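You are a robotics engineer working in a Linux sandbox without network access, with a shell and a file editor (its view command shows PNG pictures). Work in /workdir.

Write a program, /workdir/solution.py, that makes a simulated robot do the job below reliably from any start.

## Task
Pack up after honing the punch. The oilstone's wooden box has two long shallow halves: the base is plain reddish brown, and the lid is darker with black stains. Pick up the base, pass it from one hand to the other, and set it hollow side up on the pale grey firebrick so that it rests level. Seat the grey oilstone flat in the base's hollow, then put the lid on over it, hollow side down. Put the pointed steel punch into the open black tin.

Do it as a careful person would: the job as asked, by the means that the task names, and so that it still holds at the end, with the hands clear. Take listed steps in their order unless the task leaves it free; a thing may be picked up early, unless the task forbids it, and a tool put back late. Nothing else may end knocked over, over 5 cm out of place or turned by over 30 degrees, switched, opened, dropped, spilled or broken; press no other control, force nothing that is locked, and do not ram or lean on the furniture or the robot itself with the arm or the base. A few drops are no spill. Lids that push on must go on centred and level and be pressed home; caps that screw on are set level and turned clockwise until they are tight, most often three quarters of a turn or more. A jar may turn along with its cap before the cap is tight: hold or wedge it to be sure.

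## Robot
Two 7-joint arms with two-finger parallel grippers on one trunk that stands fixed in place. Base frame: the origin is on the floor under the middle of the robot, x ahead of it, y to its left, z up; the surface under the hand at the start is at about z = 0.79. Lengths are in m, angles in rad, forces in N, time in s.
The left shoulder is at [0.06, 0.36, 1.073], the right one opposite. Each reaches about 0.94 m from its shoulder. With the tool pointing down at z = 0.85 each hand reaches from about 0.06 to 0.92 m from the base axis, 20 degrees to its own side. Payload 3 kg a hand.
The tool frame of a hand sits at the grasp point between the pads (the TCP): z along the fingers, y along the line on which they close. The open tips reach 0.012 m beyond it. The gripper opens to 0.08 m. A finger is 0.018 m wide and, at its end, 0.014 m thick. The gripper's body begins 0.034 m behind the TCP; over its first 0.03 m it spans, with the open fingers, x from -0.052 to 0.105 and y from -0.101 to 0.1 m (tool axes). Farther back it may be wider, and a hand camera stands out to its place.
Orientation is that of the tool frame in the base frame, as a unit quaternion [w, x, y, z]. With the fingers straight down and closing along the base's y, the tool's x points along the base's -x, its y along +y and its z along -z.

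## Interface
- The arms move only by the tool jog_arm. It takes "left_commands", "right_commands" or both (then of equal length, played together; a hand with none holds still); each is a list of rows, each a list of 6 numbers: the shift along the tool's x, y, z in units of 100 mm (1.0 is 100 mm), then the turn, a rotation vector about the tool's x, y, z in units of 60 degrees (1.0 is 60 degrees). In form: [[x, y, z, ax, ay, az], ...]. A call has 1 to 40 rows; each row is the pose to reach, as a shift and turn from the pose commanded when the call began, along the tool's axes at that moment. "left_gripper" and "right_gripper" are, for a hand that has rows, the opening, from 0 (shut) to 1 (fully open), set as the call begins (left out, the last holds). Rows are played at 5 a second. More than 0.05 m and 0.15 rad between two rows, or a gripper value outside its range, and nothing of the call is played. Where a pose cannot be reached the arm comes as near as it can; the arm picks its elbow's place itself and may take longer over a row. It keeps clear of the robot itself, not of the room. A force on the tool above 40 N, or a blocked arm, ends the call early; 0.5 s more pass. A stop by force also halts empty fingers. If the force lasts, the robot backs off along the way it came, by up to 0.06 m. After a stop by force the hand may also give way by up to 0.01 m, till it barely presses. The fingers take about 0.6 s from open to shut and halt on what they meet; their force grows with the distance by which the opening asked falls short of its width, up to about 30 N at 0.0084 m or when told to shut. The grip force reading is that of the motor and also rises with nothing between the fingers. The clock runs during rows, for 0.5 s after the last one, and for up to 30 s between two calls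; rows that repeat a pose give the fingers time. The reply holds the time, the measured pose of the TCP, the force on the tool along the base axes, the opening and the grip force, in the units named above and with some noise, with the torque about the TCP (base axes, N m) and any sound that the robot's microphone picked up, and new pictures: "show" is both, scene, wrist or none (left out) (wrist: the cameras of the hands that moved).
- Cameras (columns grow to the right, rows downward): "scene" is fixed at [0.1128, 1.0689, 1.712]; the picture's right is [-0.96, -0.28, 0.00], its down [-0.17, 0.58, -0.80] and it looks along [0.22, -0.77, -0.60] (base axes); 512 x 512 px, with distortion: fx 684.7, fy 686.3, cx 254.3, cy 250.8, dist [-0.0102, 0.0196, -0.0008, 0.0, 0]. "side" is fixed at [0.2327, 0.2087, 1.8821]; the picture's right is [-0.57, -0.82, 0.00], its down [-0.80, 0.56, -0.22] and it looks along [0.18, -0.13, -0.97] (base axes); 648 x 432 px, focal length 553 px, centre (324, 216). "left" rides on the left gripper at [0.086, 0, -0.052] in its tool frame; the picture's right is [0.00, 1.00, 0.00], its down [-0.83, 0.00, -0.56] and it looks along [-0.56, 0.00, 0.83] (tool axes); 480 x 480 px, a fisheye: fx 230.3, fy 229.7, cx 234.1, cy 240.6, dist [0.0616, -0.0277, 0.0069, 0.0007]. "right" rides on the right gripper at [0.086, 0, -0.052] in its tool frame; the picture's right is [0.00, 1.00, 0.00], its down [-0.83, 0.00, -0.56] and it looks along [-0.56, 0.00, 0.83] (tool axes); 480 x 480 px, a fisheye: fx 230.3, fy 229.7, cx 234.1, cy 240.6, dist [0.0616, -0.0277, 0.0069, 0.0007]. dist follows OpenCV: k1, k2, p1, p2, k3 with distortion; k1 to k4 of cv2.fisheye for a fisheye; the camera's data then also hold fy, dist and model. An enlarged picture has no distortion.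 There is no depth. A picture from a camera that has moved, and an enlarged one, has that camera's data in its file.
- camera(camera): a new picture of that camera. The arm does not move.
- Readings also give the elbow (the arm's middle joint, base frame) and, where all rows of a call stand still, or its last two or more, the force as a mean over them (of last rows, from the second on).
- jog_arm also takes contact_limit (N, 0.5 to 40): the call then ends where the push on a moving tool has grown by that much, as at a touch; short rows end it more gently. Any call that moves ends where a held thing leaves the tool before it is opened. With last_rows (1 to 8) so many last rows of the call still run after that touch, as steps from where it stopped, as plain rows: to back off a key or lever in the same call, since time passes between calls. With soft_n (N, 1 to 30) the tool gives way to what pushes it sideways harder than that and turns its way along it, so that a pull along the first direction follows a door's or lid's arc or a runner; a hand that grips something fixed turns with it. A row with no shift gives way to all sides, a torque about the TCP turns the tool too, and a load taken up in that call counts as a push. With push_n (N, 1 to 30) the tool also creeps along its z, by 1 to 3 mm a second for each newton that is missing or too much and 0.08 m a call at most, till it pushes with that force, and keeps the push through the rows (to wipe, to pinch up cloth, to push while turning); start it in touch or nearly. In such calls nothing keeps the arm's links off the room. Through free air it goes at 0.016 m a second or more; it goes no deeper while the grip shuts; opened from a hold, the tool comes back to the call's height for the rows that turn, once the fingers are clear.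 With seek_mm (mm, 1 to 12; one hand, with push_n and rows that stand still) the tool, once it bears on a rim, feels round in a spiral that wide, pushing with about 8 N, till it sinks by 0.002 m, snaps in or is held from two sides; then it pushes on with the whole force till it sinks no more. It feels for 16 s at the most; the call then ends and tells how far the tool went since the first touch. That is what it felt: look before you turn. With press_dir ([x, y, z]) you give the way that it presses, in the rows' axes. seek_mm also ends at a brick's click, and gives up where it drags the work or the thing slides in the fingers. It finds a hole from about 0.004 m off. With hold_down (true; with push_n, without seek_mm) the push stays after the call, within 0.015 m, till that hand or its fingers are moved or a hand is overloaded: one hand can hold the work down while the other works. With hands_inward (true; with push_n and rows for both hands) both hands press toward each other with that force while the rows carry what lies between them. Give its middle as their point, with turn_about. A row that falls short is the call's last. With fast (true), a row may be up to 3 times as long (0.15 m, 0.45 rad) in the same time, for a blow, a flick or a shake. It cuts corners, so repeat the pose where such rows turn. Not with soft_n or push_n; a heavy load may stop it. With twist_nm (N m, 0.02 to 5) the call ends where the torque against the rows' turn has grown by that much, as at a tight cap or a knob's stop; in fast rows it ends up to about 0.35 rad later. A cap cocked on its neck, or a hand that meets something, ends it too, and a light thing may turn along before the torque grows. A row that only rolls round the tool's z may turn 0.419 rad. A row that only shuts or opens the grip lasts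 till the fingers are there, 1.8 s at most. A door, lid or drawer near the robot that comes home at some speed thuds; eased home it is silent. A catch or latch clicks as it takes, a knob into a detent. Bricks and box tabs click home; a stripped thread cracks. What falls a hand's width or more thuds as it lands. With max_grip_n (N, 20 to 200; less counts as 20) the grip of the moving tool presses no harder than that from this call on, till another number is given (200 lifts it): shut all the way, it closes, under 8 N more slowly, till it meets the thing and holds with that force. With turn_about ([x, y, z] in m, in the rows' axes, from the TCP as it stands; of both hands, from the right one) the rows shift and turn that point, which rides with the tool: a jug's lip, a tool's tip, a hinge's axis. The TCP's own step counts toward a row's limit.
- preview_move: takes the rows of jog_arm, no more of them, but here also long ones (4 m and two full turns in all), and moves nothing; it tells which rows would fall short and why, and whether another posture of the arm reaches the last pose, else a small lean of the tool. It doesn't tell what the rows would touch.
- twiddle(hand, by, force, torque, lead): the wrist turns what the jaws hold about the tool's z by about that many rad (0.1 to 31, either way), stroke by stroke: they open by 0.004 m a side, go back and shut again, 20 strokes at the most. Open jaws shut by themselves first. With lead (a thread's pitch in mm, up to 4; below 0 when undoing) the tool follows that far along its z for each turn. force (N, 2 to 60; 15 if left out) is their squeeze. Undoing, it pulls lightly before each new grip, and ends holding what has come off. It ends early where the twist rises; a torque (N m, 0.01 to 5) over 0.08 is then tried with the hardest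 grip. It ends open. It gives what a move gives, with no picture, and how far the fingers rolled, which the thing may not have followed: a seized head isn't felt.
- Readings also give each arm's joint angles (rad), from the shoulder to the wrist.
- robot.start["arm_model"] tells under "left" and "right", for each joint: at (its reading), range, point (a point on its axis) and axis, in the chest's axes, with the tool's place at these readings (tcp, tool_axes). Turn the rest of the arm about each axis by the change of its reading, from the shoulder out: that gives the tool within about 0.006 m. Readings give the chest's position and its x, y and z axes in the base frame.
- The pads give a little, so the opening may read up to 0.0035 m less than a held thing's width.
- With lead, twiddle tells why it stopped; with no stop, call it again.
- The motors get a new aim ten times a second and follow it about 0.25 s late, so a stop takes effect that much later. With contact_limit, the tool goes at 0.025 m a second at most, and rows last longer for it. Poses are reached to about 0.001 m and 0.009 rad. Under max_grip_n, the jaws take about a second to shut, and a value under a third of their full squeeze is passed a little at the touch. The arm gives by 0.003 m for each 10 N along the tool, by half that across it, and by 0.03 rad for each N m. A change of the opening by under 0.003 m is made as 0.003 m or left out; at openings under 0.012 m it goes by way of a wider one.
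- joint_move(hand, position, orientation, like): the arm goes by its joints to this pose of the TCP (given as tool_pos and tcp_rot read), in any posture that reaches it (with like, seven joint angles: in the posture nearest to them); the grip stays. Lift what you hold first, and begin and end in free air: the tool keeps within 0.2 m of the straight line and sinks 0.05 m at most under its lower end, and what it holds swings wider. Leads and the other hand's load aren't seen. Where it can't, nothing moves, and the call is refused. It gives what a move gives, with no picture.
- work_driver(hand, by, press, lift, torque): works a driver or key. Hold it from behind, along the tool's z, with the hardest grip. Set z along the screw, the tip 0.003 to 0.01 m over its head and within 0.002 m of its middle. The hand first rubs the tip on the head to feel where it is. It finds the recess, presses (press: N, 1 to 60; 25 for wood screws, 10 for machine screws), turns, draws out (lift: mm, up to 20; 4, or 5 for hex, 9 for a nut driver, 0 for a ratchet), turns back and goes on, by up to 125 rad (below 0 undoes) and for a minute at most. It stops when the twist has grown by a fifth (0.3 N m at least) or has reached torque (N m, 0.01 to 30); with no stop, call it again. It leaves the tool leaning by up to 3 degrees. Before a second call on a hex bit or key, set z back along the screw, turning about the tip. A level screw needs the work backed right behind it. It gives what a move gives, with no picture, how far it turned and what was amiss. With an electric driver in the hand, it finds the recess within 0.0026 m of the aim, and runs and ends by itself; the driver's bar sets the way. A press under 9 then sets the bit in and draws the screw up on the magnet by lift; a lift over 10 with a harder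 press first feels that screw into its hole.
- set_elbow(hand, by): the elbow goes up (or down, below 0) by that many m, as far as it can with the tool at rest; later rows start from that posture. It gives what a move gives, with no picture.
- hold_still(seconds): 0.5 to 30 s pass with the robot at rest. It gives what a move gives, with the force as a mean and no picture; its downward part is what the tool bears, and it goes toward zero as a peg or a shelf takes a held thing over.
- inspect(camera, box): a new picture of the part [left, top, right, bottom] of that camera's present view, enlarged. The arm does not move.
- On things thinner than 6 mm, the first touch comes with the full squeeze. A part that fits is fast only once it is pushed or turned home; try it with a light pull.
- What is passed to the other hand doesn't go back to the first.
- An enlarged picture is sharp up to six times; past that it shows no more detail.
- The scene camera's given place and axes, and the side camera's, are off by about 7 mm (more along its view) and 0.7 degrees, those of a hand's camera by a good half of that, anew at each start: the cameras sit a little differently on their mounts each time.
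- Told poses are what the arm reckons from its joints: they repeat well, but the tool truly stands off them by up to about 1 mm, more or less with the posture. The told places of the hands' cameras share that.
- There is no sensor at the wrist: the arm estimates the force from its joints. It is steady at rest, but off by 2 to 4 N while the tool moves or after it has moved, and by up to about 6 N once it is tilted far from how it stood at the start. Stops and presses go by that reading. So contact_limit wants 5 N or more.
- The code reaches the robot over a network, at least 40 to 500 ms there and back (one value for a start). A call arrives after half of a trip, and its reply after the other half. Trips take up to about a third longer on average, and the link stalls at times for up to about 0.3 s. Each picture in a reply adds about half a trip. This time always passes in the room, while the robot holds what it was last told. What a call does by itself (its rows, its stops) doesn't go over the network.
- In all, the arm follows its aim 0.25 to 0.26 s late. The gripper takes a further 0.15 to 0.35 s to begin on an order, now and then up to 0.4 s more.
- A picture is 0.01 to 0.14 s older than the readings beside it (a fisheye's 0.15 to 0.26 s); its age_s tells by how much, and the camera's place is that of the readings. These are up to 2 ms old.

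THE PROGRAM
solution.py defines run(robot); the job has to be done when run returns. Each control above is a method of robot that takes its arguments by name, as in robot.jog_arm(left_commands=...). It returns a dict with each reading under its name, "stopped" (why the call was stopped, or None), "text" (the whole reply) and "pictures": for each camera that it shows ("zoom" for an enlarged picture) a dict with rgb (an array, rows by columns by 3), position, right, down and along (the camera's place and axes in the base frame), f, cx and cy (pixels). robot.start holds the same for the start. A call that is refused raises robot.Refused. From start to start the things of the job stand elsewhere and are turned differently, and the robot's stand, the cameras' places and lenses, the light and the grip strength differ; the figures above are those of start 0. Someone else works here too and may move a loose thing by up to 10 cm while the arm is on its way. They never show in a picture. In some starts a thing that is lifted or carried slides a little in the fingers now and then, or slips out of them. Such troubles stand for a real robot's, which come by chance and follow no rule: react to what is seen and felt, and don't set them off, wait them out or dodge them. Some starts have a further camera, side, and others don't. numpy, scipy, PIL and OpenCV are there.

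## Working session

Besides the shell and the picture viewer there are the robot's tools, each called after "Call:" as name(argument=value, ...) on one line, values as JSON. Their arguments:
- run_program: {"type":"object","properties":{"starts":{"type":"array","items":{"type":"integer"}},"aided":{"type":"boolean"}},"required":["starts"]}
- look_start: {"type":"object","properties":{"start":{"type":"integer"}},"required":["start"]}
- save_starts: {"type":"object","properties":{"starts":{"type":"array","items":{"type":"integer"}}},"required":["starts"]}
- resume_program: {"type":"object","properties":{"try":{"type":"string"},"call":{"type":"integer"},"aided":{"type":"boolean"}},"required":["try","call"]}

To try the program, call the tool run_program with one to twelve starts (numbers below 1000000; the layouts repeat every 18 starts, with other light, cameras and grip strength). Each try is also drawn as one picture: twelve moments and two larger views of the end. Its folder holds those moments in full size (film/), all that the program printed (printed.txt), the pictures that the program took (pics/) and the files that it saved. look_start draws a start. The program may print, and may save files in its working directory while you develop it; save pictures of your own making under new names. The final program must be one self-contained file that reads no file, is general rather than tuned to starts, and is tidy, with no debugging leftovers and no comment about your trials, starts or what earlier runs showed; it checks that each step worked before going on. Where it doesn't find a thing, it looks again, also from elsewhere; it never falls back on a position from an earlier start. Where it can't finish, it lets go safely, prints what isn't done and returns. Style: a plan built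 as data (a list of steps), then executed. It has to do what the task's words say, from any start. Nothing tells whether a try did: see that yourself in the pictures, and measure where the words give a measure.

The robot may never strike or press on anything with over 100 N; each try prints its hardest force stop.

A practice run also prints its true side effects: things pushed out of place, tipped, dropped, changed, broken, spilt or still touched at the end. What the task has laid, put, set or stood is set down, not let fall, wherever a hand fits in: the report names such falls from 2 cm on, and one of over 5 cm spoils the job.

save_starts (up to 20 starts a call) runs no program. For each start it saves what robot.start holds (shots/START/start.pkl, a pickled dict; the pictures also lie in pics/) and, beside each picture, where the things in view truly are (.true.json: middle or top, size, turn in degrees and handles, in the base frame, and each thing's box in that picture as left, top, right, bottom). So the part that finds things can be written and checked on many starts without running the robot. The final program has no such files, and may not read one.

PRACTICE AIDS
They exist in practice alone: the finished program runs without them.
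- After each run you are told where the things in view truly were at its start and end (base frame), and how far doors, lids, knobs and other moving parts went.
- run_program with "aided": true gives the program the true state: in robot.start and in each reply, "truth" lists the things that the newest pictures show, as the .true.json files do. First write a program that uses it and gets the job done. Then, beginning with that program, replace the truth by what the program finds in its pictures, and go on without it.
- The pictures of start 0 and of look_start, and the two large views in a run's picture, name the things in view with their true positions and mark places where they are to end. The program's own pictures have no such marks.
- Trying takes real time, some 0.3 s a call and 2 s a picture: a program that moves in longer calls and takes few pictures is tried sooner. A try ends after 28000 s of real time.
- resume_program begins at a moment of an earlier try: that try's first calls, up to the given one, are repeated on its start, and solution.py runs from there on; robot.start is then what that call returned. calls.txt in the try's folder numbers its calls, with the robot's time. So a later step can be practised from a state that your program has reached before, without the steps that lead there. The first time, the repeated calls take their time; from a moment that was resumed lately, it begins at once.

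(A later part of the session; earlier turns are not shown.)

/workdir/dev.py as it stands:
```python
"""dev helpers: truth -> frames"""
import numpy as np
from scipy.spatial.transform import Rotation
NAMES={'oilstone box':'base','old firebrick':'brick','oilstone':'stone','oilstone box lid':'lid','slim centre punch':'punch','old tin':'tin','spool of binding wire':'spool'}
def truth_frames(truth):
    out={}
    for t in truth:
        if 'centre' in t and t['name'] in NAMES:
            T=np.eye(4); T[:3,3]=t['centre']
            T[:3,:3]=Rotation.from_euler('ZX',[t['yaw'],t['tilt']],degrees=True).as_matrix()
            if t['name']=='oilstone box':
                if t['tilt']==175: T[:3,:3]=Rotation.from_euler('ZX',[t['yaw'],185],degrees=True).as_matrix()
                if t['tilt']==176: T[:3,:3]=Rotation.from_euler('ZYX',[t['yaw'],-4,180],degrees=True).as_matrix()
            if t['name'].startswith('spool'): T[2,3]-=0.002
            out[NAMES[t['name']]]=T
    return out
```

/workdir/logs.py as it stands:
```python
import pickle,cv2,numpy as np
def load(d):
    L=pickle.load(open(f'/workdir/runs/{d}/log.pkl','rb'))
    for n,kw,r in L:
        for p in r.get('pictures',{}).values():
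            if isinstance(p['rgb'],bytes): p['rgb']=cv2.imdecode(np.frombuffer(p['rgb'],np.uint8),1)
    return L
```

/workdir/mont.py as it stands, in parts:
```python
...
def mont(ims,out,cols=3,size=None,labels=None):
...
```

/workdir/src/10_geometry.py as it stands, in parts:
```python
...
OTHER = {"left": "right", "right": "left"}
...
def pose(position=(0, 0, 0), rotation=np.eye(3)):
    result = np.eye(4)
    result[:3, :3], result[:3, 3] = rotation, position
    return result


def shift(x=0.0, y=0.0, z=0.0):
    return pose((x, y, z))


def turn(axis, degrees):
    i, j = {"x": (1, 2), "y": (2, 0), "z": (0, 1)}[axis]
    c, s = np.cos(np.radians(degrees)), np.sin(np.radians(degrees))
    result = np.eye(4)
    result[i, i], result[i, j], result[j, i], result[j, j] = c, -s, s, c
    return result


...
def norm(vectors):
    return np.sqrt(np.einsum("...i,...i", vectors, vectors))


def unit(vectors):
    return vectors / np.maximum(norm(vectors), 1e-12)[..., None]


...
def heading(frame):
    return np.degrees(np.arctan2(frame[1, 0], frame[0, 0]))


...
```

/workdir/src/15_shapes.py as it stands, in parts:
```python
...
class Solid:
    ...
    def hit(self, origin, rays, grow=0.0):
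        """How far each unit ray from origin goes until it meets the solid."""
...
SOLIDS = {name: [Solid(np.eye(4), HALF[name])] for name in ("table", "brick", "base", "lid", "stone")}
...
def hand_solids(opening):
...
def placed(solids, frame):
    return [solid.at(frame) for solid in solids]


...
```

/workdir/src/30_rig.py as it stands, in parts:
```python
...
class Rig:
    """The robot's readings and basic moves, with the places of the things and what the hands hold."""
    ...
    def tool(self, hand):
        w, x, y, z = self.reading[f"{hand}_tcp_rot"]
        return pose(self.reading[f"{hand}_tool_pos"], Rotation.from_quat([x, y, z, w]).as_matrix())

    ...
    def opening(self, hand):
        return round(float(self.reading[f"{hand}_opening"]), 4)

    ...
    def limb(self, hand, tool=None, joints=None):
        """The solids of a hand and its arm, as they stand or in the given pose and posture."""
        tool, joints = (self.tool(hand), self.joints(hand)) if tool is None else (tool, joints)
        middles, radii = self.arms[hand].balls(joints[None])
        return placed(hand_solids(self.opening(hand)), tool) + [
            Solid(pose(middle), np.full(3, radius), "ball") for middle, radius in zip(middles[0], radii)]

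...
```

View /workdir/v/m.png

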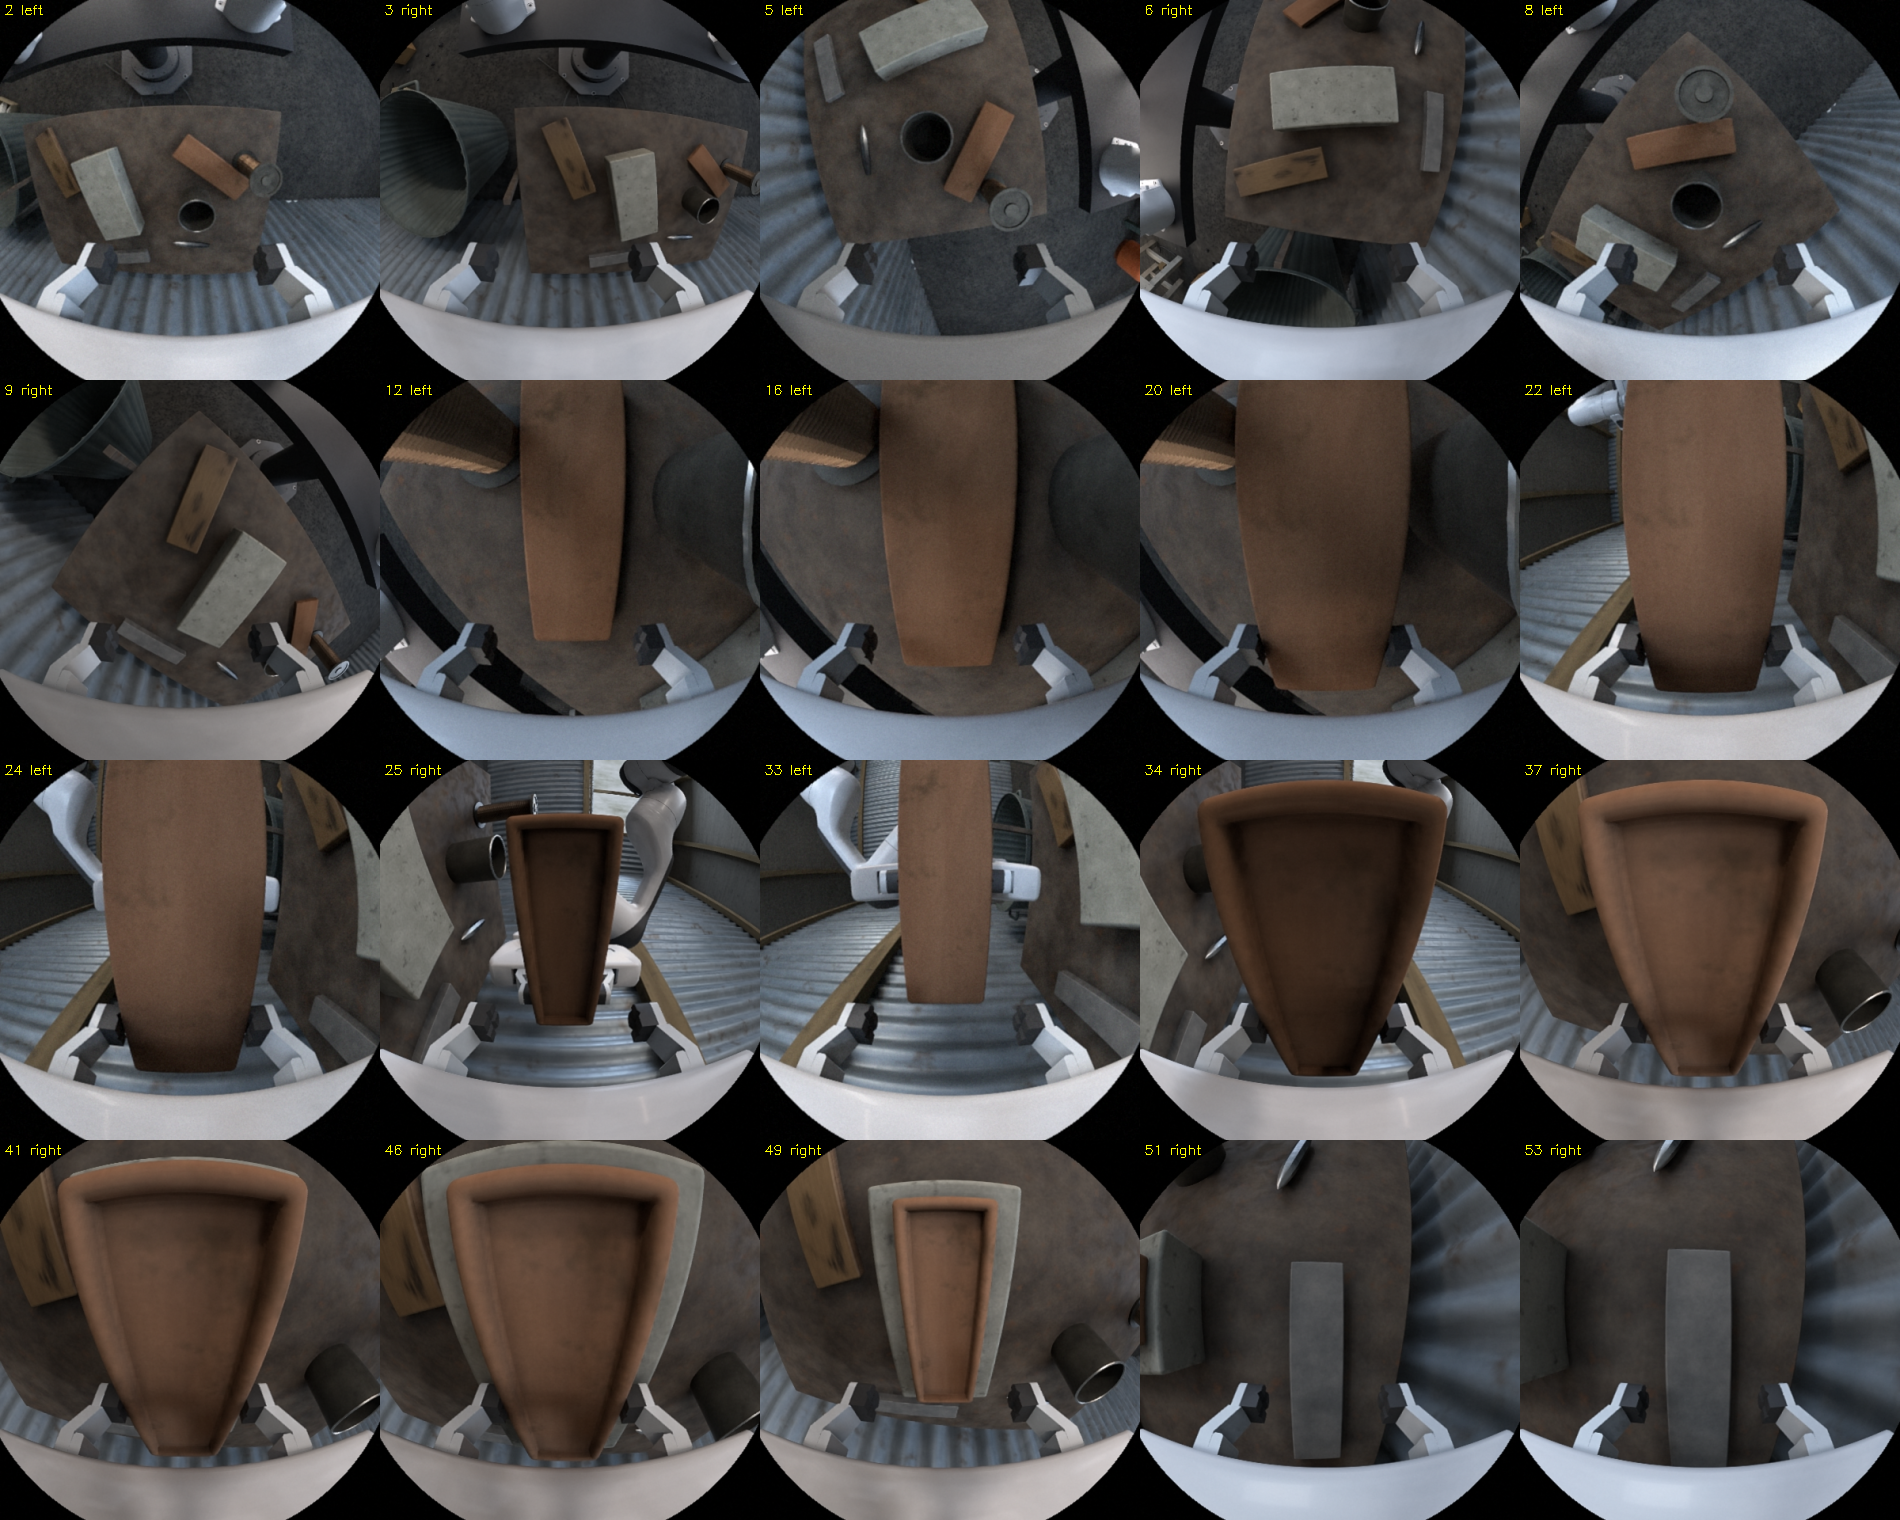

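View /workdir/v/m2.png

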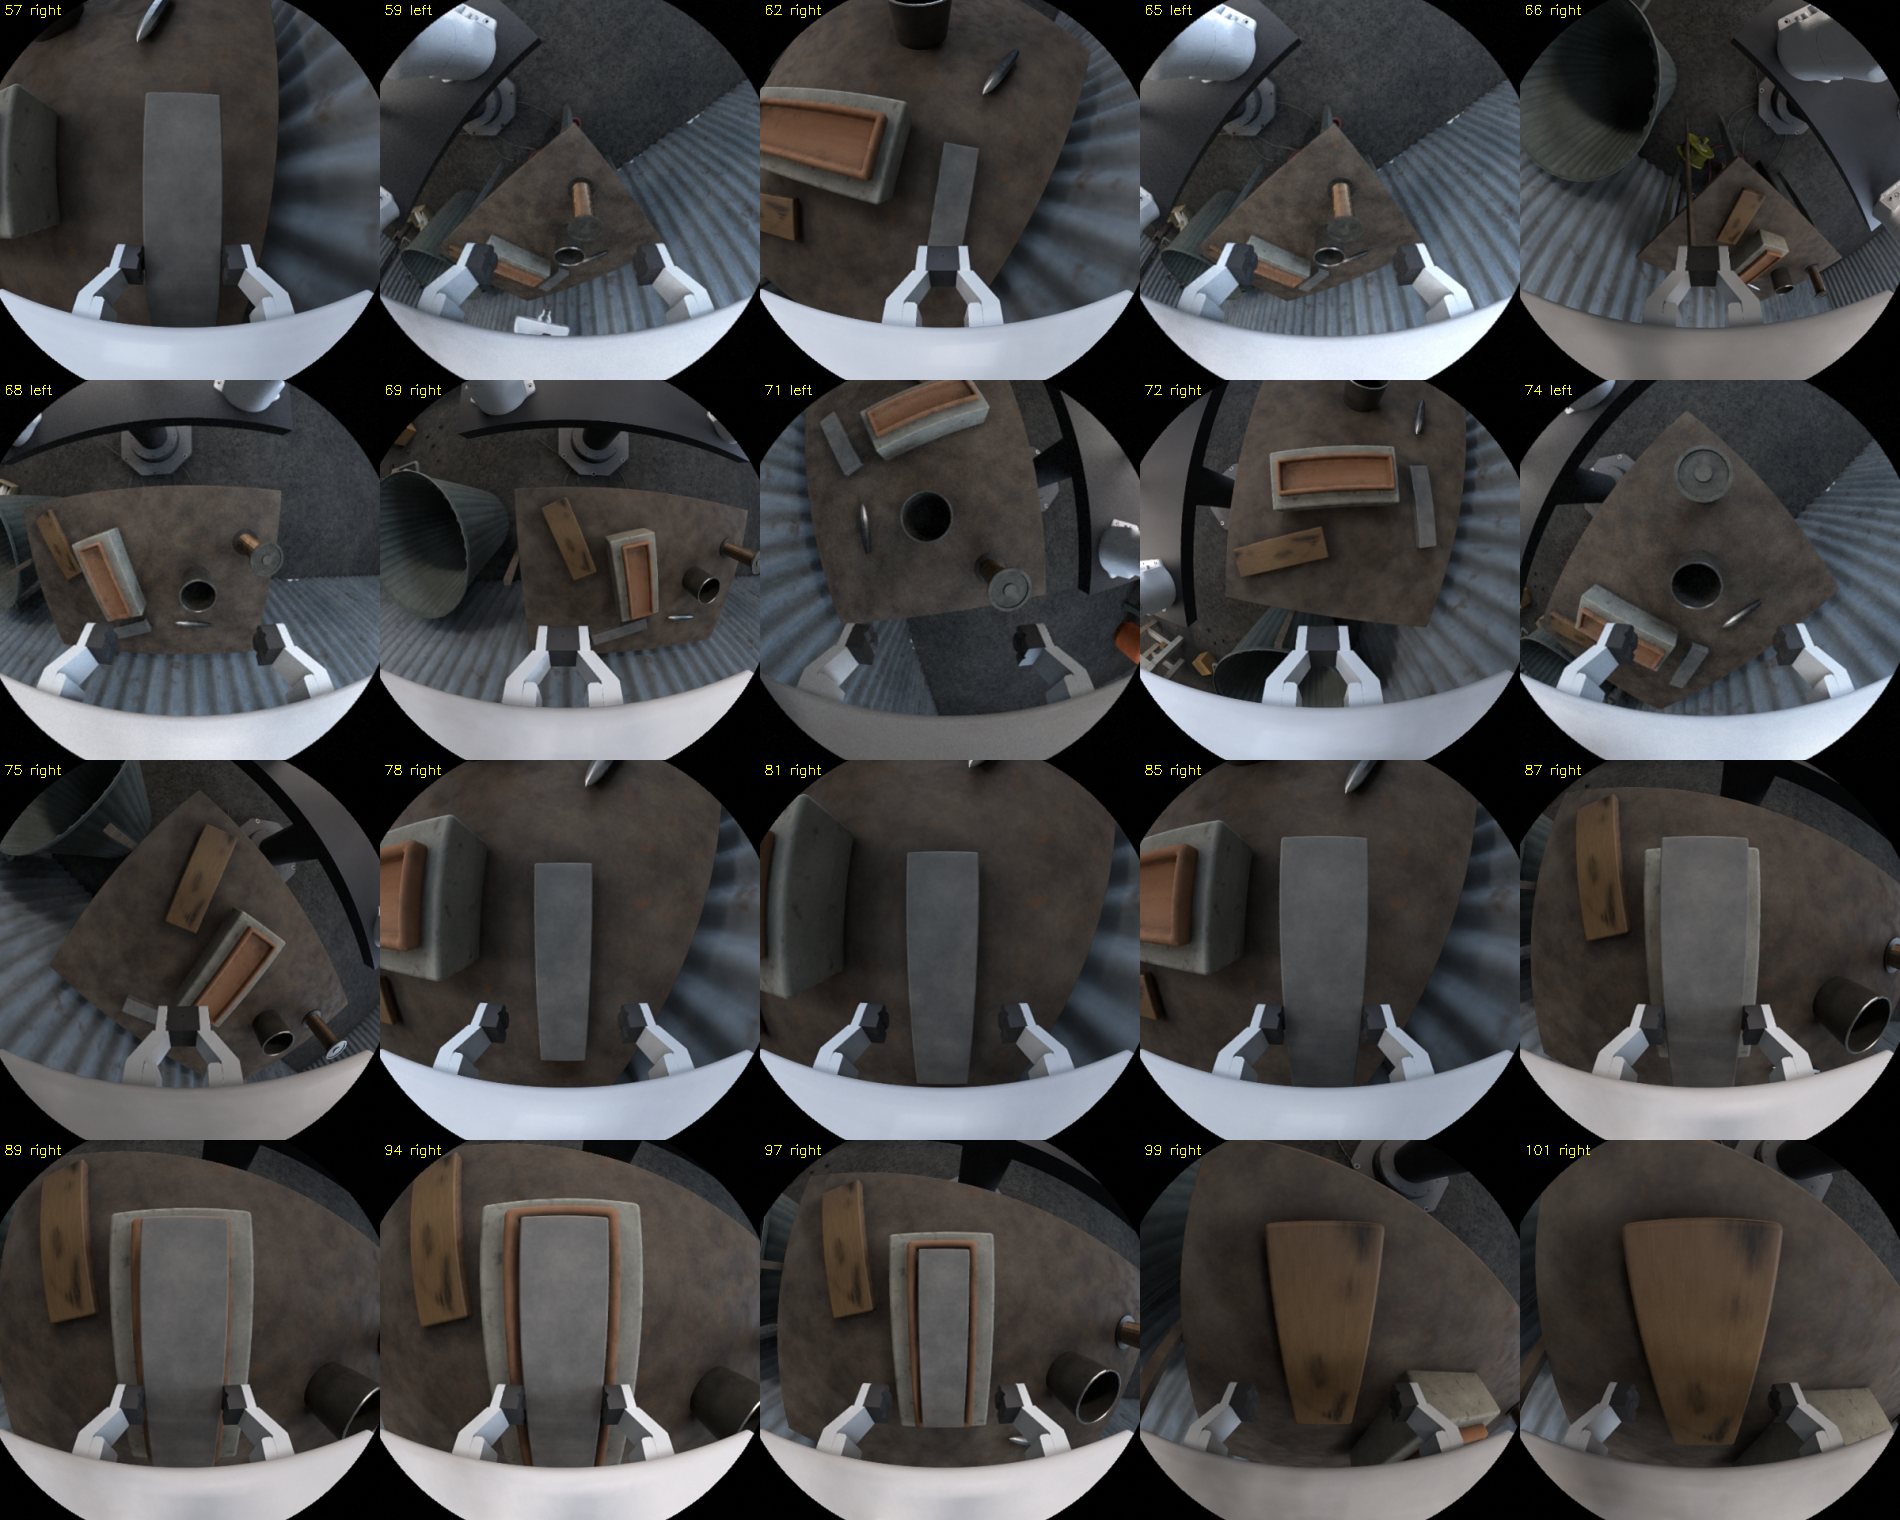

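```bash
cd /workdir && cat >> logs.py <<'EOF'

import glob
def source(*nums):
    return '\n'.join(open(glob.glob(f'/workdir/src/{n}_*.py')[0]).read() for n in nums)
def shots(d):
    """-> start, [(call index, reading, hand, picture, truth)]"""
    L=pickle.load(open(f'/workdir/runs/{d}/log.pkl','rb'))
    out=[]
    if len(L[0])==2:
        start=L[0][0]
        for i,(r,P) in enumerate(L[1:]):
            for h,p in P.items():
                if h in('left','right'): out.append((i+1,r,h,p,start.get('truth')))
        return start,out
    L=load(d); start=rd=L[0][2]
    for i,(n,kw,r) in enumerate(L):
        if 'left_tool_pos' in r: rd=r
        if i:
            for h,p in r.get('pictures',{}).items():
                if h in('left','right'): out.append((i,rd,h,p,r.get('truth')))
    return start,out
SURVEYS=['004_start7','004_start13']+[f'005_start{k}' for k in range(18,27)]
FULL=['006_start0']+[f'007_start{k}' for k in (1,2,4,8,9,13)]
EOF
python3 - <<'EOF'
import sys; sys.path.insert(0,'/workdir')
from logs import *
for d in SURVEYS+FULL:
    s,S=shots(d); print(d,len(S),'arm_model' in s, [t['name'][:8] for t in (S[0][4] or [])].__len__(), S[0][3]['f'],S[0][3]['cx'],S[1][3]['cx'], S[0][1]['left_tcp_rot'], S[0][1]['left_tool_pos'])
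EOF
```

```text
004_start7 6 True 8 230.3 234.1 234.1 [-0.215, -0.001, 0.977, 0.0] [0.4192, 0.1998, 1.1708]
004_start13 6 True 7 230.3 234.1 234.1 [-0.214, -0.001, 0.977, -0.001] [0.4202, 0.1996, 1.1706]
005_start18 6 True 8 230.3 234.1 234.1 [-0.104, 0.002, 0.995, 0.0] [0.4695, 0.1795, 1.1702]
005_start19 6 True 8 230.3 234.1 234.1 [-0.104, 0.002, 0.995, -0.001] [0.4698, 0.1798, 1.1701]
005_start20 6 True 8 230.3 234.1 234.1 [-0.103, 0.001, 0.995, 0.002] [0.4702, 0.1799, 1.1705]
005_start21 6 True 8 230.3 234.1 234.1 [-0.102, -0.002, 0.995, 0.001] [0.4701, 0.1801, 1.1702]
005_start22 6 True 8 230.3 234.1 234.1 [-0.101, -0.002, 0.995, 0.001] [0.4697, 0.1798, 1.1694]
005_start23 6 True 8 230.3 234.1 234.1 [-0.104, 0.0, 0.995, 0.0] [0.4703, 0.1798, 1.1697]
005_start24 6 True 8 230.3 234.1 234.1 [-0.105, -0.002, 0.995, -0.002] [0.4699, 0.18, 1.17]
005_start25 6 True 8 230.3 234.1 234.1 [-0.104, 0.0, 0.995, 0.001] [0.4692, 0.18, 1.1704]
005_start26 6 True 8 230.3 234.1 234.1 [-0.104, 0.001, 0.995, 0.0] [0.4701, 0.1799, 1.1697]
006_start0 38 True 8 230.3 234.1 234.1 [-0.103, 0.0, 0.995, 0.001] [0.4595, 0.1896, 1.1701]
007_start1 51 True 8 230.3 234.1 234.1 [-0.104, -0.002, 0.995, 0.001] [0.4597, 0.19, 1.1698]
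007_start2 38 True 8 230.3 234.1 234.1 [-0.105, 0.001, 0.995, 0.002] [0.4602, 0.1897, 1.1698]
007_start4 36 True 8 230.3 234.1 234.1 [-0.104, 0.0, 0.995, -0.001] [0.4599, 0.1898, 1.1698]
007_start8 49 True 8 230.3 234.1 234.1 [-0.104, -0.002, 0.995, 0.001] [0.4597, 0.1899, 1.1701]
007_start9 55 True 8 230.3 234.1 234.1 [-0.105, 0.002, 0.995, 0.0] [0.4604, 0.1902, 1.1696]
007_start13 50 True 8 230.3 234.1 234.1 [-0.102, 0.001, 0.995, 0.001] [0.4599, 0.1896, 1.1706]
```

```bash
cd /workdir && cat > src/40_views.py <<'EOF'
# ---------------------------------------------------------------- pictures

class Lens:
    """A fisheye lens: from points in the camera's frame to pixels, and back to rays."""

    def __init__(self, picture):
        self.focal = np.array([picture["f"], picture["fy"]])
        self.centre = np.array([picture["cx"], picture["cy"]])
        self.bend = np.r_[picture["dist"][::-1], 1.0]
        self.size = np.array(picture["rgb"].shape[1::-1])
        grid = np.stack(np.meshgrid(*(np.arange(0, size, COARSE) for size in self.size)), axis=-1)
        self.grid = self.rays(grid.reshape(-1, 2))

    def pixels(self, points):
        aside = norm(points[..., :2]) + 1e-12
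        angle = np.arctan2(aside, points[..., 2])
        return points[..., :2] * (angle * np.polyval(self.bend, angle ** 2) / aside)[..., None] * self.focal + self.centre

    def rays(self, pixels):
        flat, angles = (pixels - self.centre) / self.focal, np.linspace(0, 1.7, 1000)
        angle = np.interp(norm(flat), angles * np.polyval(self.bend, angles ** 2), angles)[..., None]
        return np.concatenate([unit(flat) * np.sin(angle), np.cos(angle)], axis=-1)

    def cells(self, pixels):
        """For each pixel, the index of the nearest of the grid's rays."""
        columns, rows = self.size // COARSE
        cells = np.clip(pixels / COARSE + 0.5, 0, (columns - 1, rows - 1)).astype(int)
        return cells[..., 1] * columns + cells[..., 0]


COARSE = 2
EOF
cat > /tmp/c1.py <<'EOF'
import sys; sys.path.insert(0,'/workdir')
from logs import *; from mont import mont; from dev import *
exec(source(10,15,20,30,40))
class R: pass
data=[]; ims=[]
for d in SURVEYS+FULL:
    s,S=shots(d); r=R(); r.start=s; rig=Rig(r)
    T0=truth_frames(s['truth'])
    t=pose(T0['spool'][:3,3])@turn('z',heading(T0['spool'])+90)@shift(0.129,-0.275,0); t[2,3]=0.788
    T=dict(T0)
    for k,(i,rd,h,p,tr) in enumerate(S):
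        rig.reading=rd; T.update(truth_frames(tr)); T['table']=t
        lens=Lens(p); cam=pose(p['position'],np.column_stack([p['right'],p['down'],p['along']]))
        rays=lens.grid@cam[:3,:3].T; o=cam[:3,3]
        names=['none','limb']+list(T); D=[np.full(len(rays),9.)]
        own=placed(hand_solids(rig.opening(h))[:9],rig.tool(h))
        D.append(np.min([x.hit(o,rays,0.004) for x in own+rig.limb(OTHER[h])],0))
        D[-1][lens.grid[:,2]<np.cos(np.radians(60))]=0
        for n in T: D.append(np.min([x.hit(o,rays) for x in placed(SOLIDS[n],T[n])],0))
        lab=np.argmin(D,0).reshape(240,240)
        rgb=cv2.GaussianBlur(p['rgb'].astype('f4'),(0,0),1.0)[::2,::2]
        rec={'run':d,'i':i,'h':h,'k':k}
        held=[n for n in T if n in('base','lid','stone','punch') and (T[n][2,3]>0.885 or (0.83<T[n][2,3]<0.858))]
        rec['held']=held
        for j,n in enumerate(names):
            m=ndimage.binary_erosion(lab==j,iterations=1 if n=='punch' else (2 if k<6 else 6))
            if m.sum()>5: rec[n]=rgb[m][np.random.permutation(m.sum())[:1500]]
        data.append(rec)
        if d in('007_start1','007_start9') and k in(0,8,19,22):
            im=p['rgb'][:,:,::-1].copy(); L=cv2.resize(lab.astype('u1'),(480,480),interpolation=0)
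            im[cv2.dilate(L,np.ones((2,2)))!=cv2.erode(L,np.ones((2,2)))]=(0,255,0); ims.append(im)
pickle.dump(data,open('/tmp/col.pkl','wb')); mont(ims,'v/m.png',4)
EOF
time python3 /tmp/c1.py
```

```text
Traceback (most recent call last):
  File "/tmp/c1.py", line 9, in <module>
    t=pose(T0['spool'][:3,3])@turn('z',heading(T0['spool'])+90)@shift(0.129,-0.275,0); t[2,3]=0.788
           ~~^^^^^^^^^
KeyError: 'spool'

real	0m0.801s
user	0m0.863s
sys	0m0.076s
```

View /workdir/v/m.png

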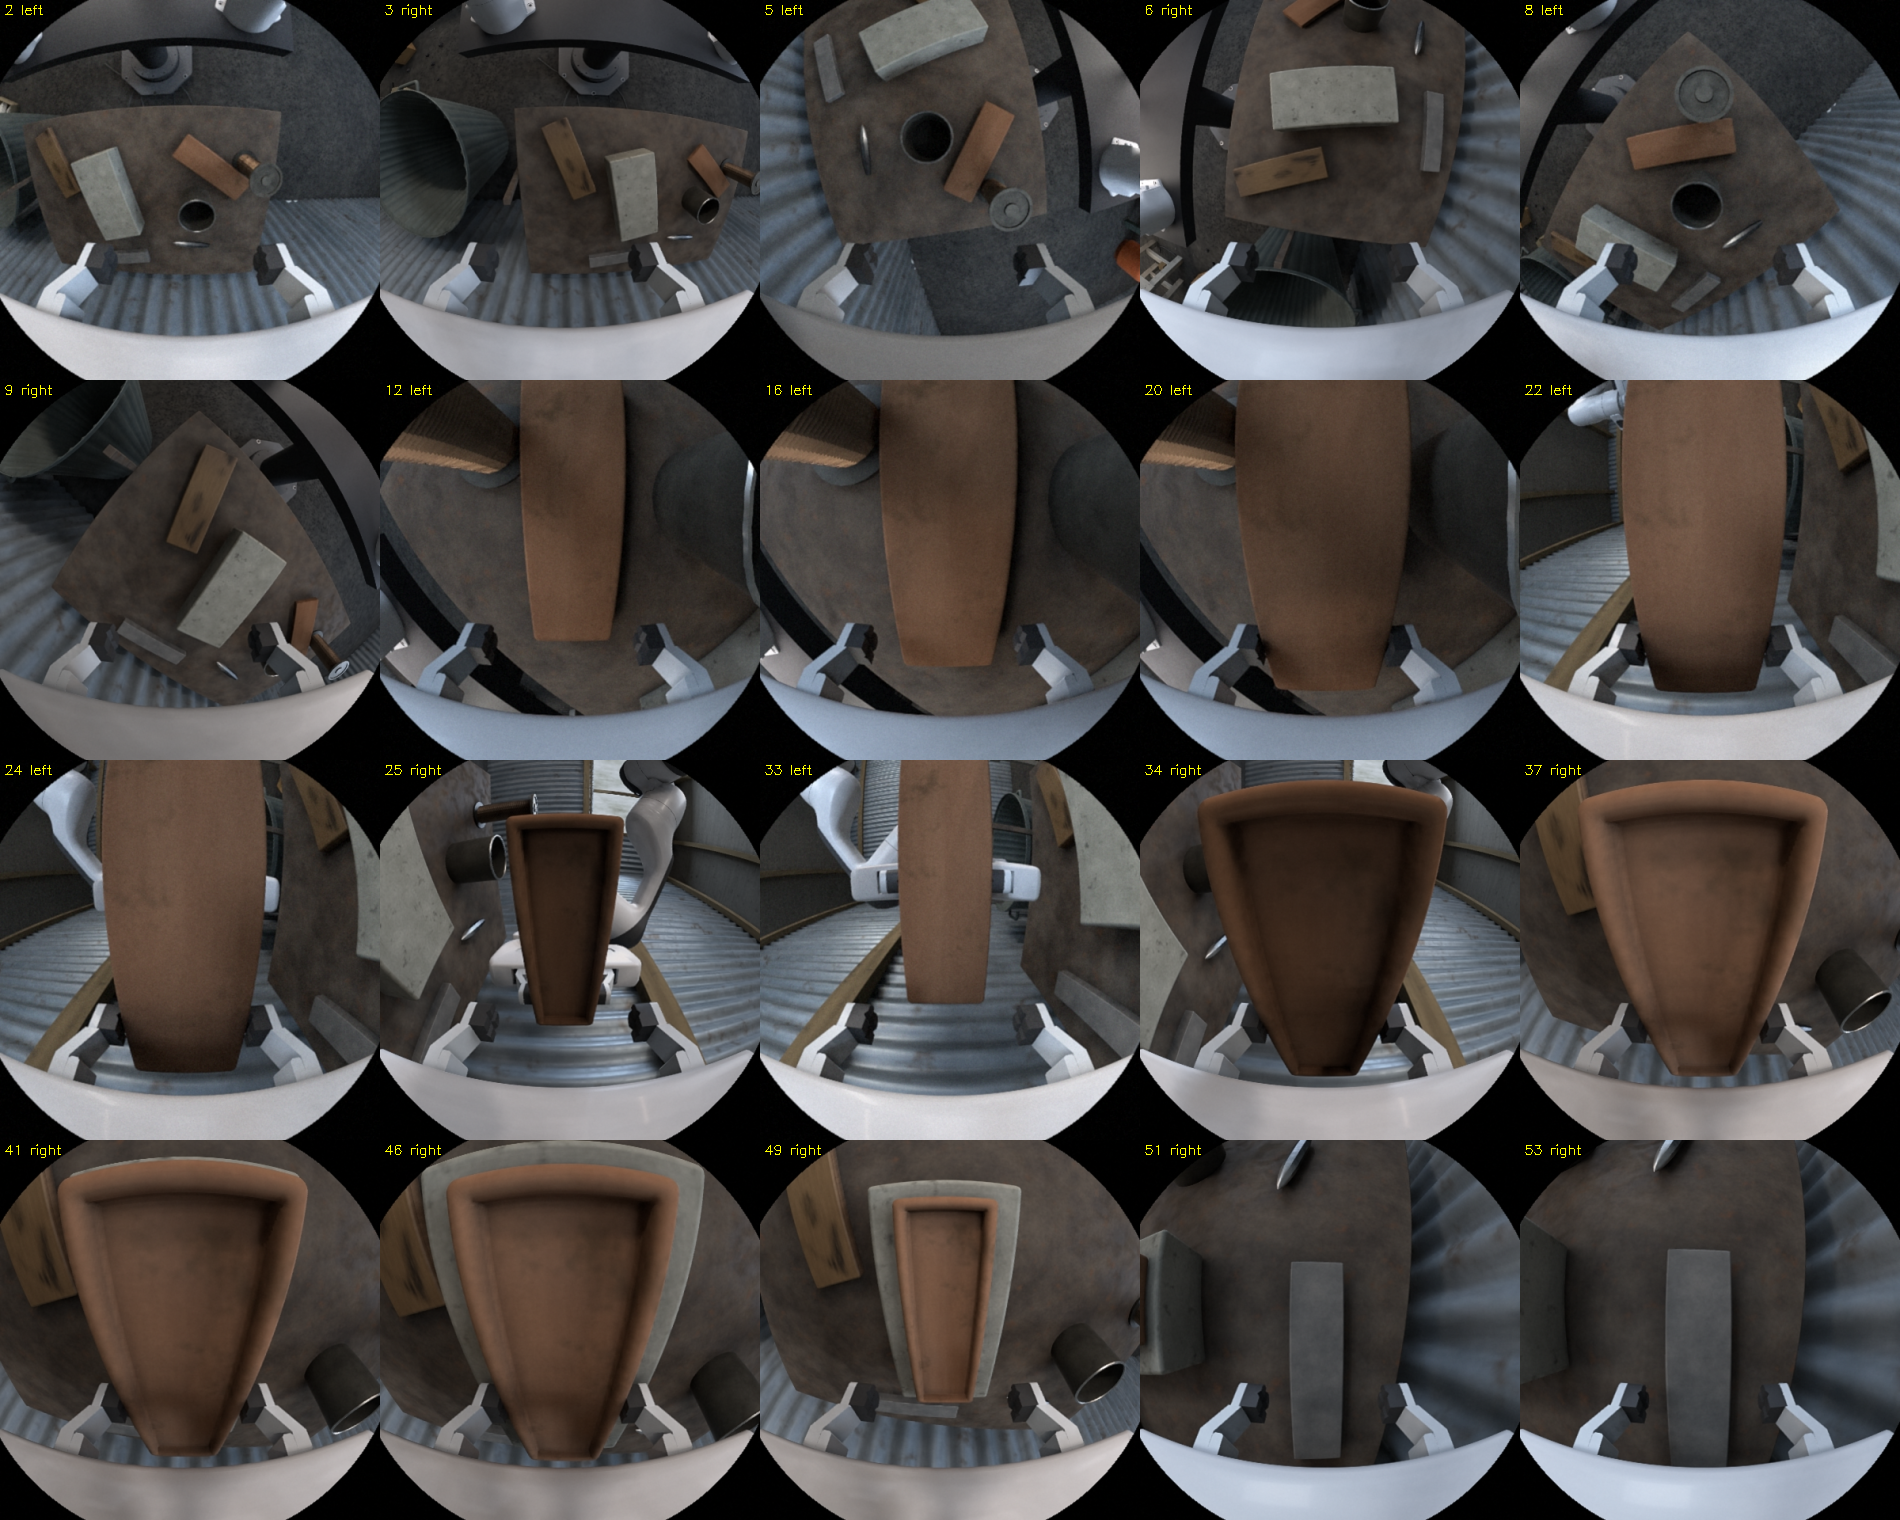

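```bash
cd /workdir && cat >> logs.py <<'EOF'

import json,functools
from dev import truth_frames,NAMES
@functools.cache
def _layout(k):
    T={}
    for f in glob.glob(f'/workdir/shots/{k}/**/*.true.json',recursive=True):
        j=json.load(open(f)); T.update(truth_frames(j if isinstance(j,list) else j['things']))
    if len(T)<7:
        for d in FULL:
            if d.endswith(f'start{k}'):
                for x in shots(d)[1][:6]: T={**truth_frames(x[4]),**T}
    if 'spool' in T:
        a=np.arctan2(T['spool'][1,0],T['spool'][0,0])+np.pi/2; t=np.eye(4); t[:2,:2]=[[np.cos(a),-np.sin(a)],[np.sin(a),np.cos(a)]]
        t[:3,3]=T['spool'][:3,3]+t[:3,:3]@[0.129,-0.275,0]; t[2,3]=0.788; T['table']=t
    return T
def layout(d):
    return {n:f.copy() for n,f in _layout(int(d.split('start')[1])%18).items()}
EOF
python3 -c "
from logs import *
for k in range(18):
    T=layout(f'start{k}'); print(k,len(T),T['table'][:2,3].round(3) if 'table' in T else None, set(NAMES.values())-set(T))
"
sed -i "s/T0=truth_frames(s\['truth'\])/T0=layout(d); t=T0['table']/; /t=pose(T0/d" /tmp/c1.py; sed -i "s#'v/m.png',4)#'v/m.png',4,360)#" /tmp/c1.py; time python3 /tmp/c1.py
```

```text
0 8 [0.521 0.015] set()
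1 8 [0.621 0.065] set()
2 8 [ 0.572 -0.085] set()
3 8 [ 0.571 -0.035] set()
4 8 [ 0.522 -0.035] set()
5 8 [0.621 0.015] set()
6 8 [0.622 0.065] set()
7 8 [0.472 0.065] set()
8 8 [ 0.671 -0.035] set()
9 8 [0.572 0.015] set()
10 8 [ 0.522 -0.085] set()
11 8 [0.571 0.065] set()
12 8 [ 0.572 -0.035] set()
13 8 [ 0.677 -0.009] set()
14 8 [0.621 0.115] set()
15 8 [ 0.672 -0.035] set()
16 8 [ 0.622 -0.085] set()
17 8 [ 0.521 -0.085] set()
real	0m25.748s
user	0m25.651s
sys	0m0.276s
```

View /workdir/v/m.png

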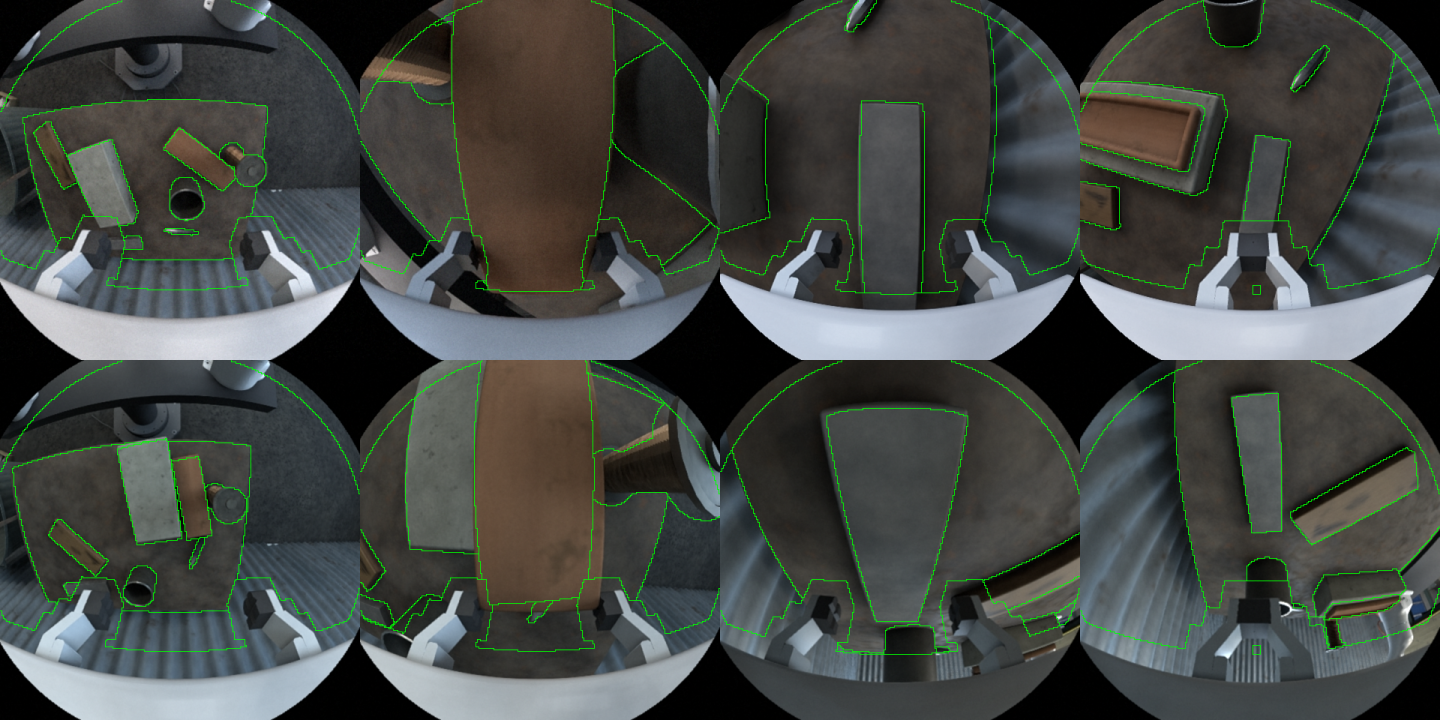

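```bash
cd /workdir && python3 -c "import matplotlib; print(matplotlib.__version__)"; python3 -c "import sklearn" ; cat > /tmp/c2.py <<'EOF'
import pickle,numpy as np,cv2,sys
sys.path.insert(0,'/workdir'); from mont import mont
np.set_printoptions(suppress=True,precision=3,linewidth=200)
D=pickle.load(open('/tmp/col.pkl','rb'))
def feat(x,o):
    g=np.log(x+o); return np.c_[g.mean(1),g[:,0]-g[:,1],g[:,1]-g[:,2]]
ims=[]
col={'table':(0,255,0),'base':(0,0,255),'lid':(0,200,255),'stone':(255,0,255),'brick':(255,255,255),'tin':(255,80,0),'punch':(255,255,0)}
for o in (1,6):
    A={n:[] for n in col}
    for r in D:
        if 'table' not in r or len(r['table'])<1000 or (r['held'] and r['k']>5): continue
        m=np.median(feat(r['table'],o),0)
        for n in col:
            if n in r: A[n].append(feat(r[n],o)-m)
    A={n:np.vstack(a) for n,a in A.items()}
    for (i,j,si,sj,ci,cj) in ((0,1,110,700,320,250),(0,2,110,700,320,250),(1,2,700,700,200,200)):
        im=np.zeros((500,500,3),'u1')
        for n,a in A.items():
            a=a[np.random.permutation(len(a))[:5000 if n not in('tin','punch') else 1200]]
            u=np.clip(a[:,i]*si+ci,0,499).astype(int); v=np.clip(499-(a[:,j]*sj+cj),0,499).astype(int); im[v,u]=col[n]
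        ims.append(im)
mont(ims,'v/m2.png',3)
for run in ('007_start1','007_start9'):
  for h in('left','right'):
    print(run,h,np.array([np.median(feat(r['table'],3),0) for r in D if r['run']==run and r['h']==h and len(r.get('table',[]))>1000])[:14].T)
EOF
python3 /tmp/c2.py
```

```text
007_start1 left [[4.206 4.135 4.119 4.174 4.24  4.198 3.911 3.829 3.922 4.148 4.265 4.242 4.061 4.164]
 [0.084 0.078 0.075 0.075 0.07  0.068 0.088 0.098 0.089 0.078 0.076 0.085 0.081 0.078]
 [0.076 0.07  0.065 0.061 0.057 0.053 0.082 0.09  0.081 0.07  0.069 0.075 0.073 0.068]]
007_start1 right [[3.975 4.005 3.984 4.046 4.054 4.017 3.972 3.959 4.136 4.014 4.053 4.033 4.004 4.168]
 [0.11  0.106 0.106 0.085 0.105 0.114 0.116 0.115 0.111 0.083 0.08  0.081 0.096 0.095]
 [0.09  0.087 0.087 0.06  0.085 0.092 0.093 0.095 0.091 0.063 0.06  0.062 0.075 0.073]]
007_start9 left [[ 4.075  4.14   4.144  4.142  4.053  4.079  3.824  3.917  3.913  4.111  4.231  4.172  4.128  4.087]
 [ 0.02   0.018  0.01  -0.008 -0.015  0.012  0.008  0.013  0.013  0.004  0.004  0.02   0.016  0.007]
 [ 0.065  0.063  0.054  0.035  0.028  0.056  0.061  0.062  0.065  0.05   0.05   0.067  0.063  0.053]]
007_start9 right [[4.052 4.102 4.25  3.833 3.917 4.126 4.135 4.096 4.125 4.1   3.898 4.123 4.19  4.277]
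 [0.048 0.047 0.044 0.043 0.043 0.068 0.073 0.08  0.065 0.033 0.032 0.04  0.037 0.043]
 [0.092 0.089 0.087 0.084 0.083 0.109 0.115 0.126 0.106 0.074 0.077 0.077 0.076 0.085]]Traceback (most recent call last):
  File "<string>", line 1, in <module>
    import matplotlib; print(matplotlib.__version__)
    ^^^^^^^^^^^^^^^^^
ModuleNotFoundError: No module named 'matplotlib'
Traceback (most recent call last):
  File "<string>", line 1, in <module>
    import sklearn
ModuleNotFoundError: No module named 'sklearn'
```

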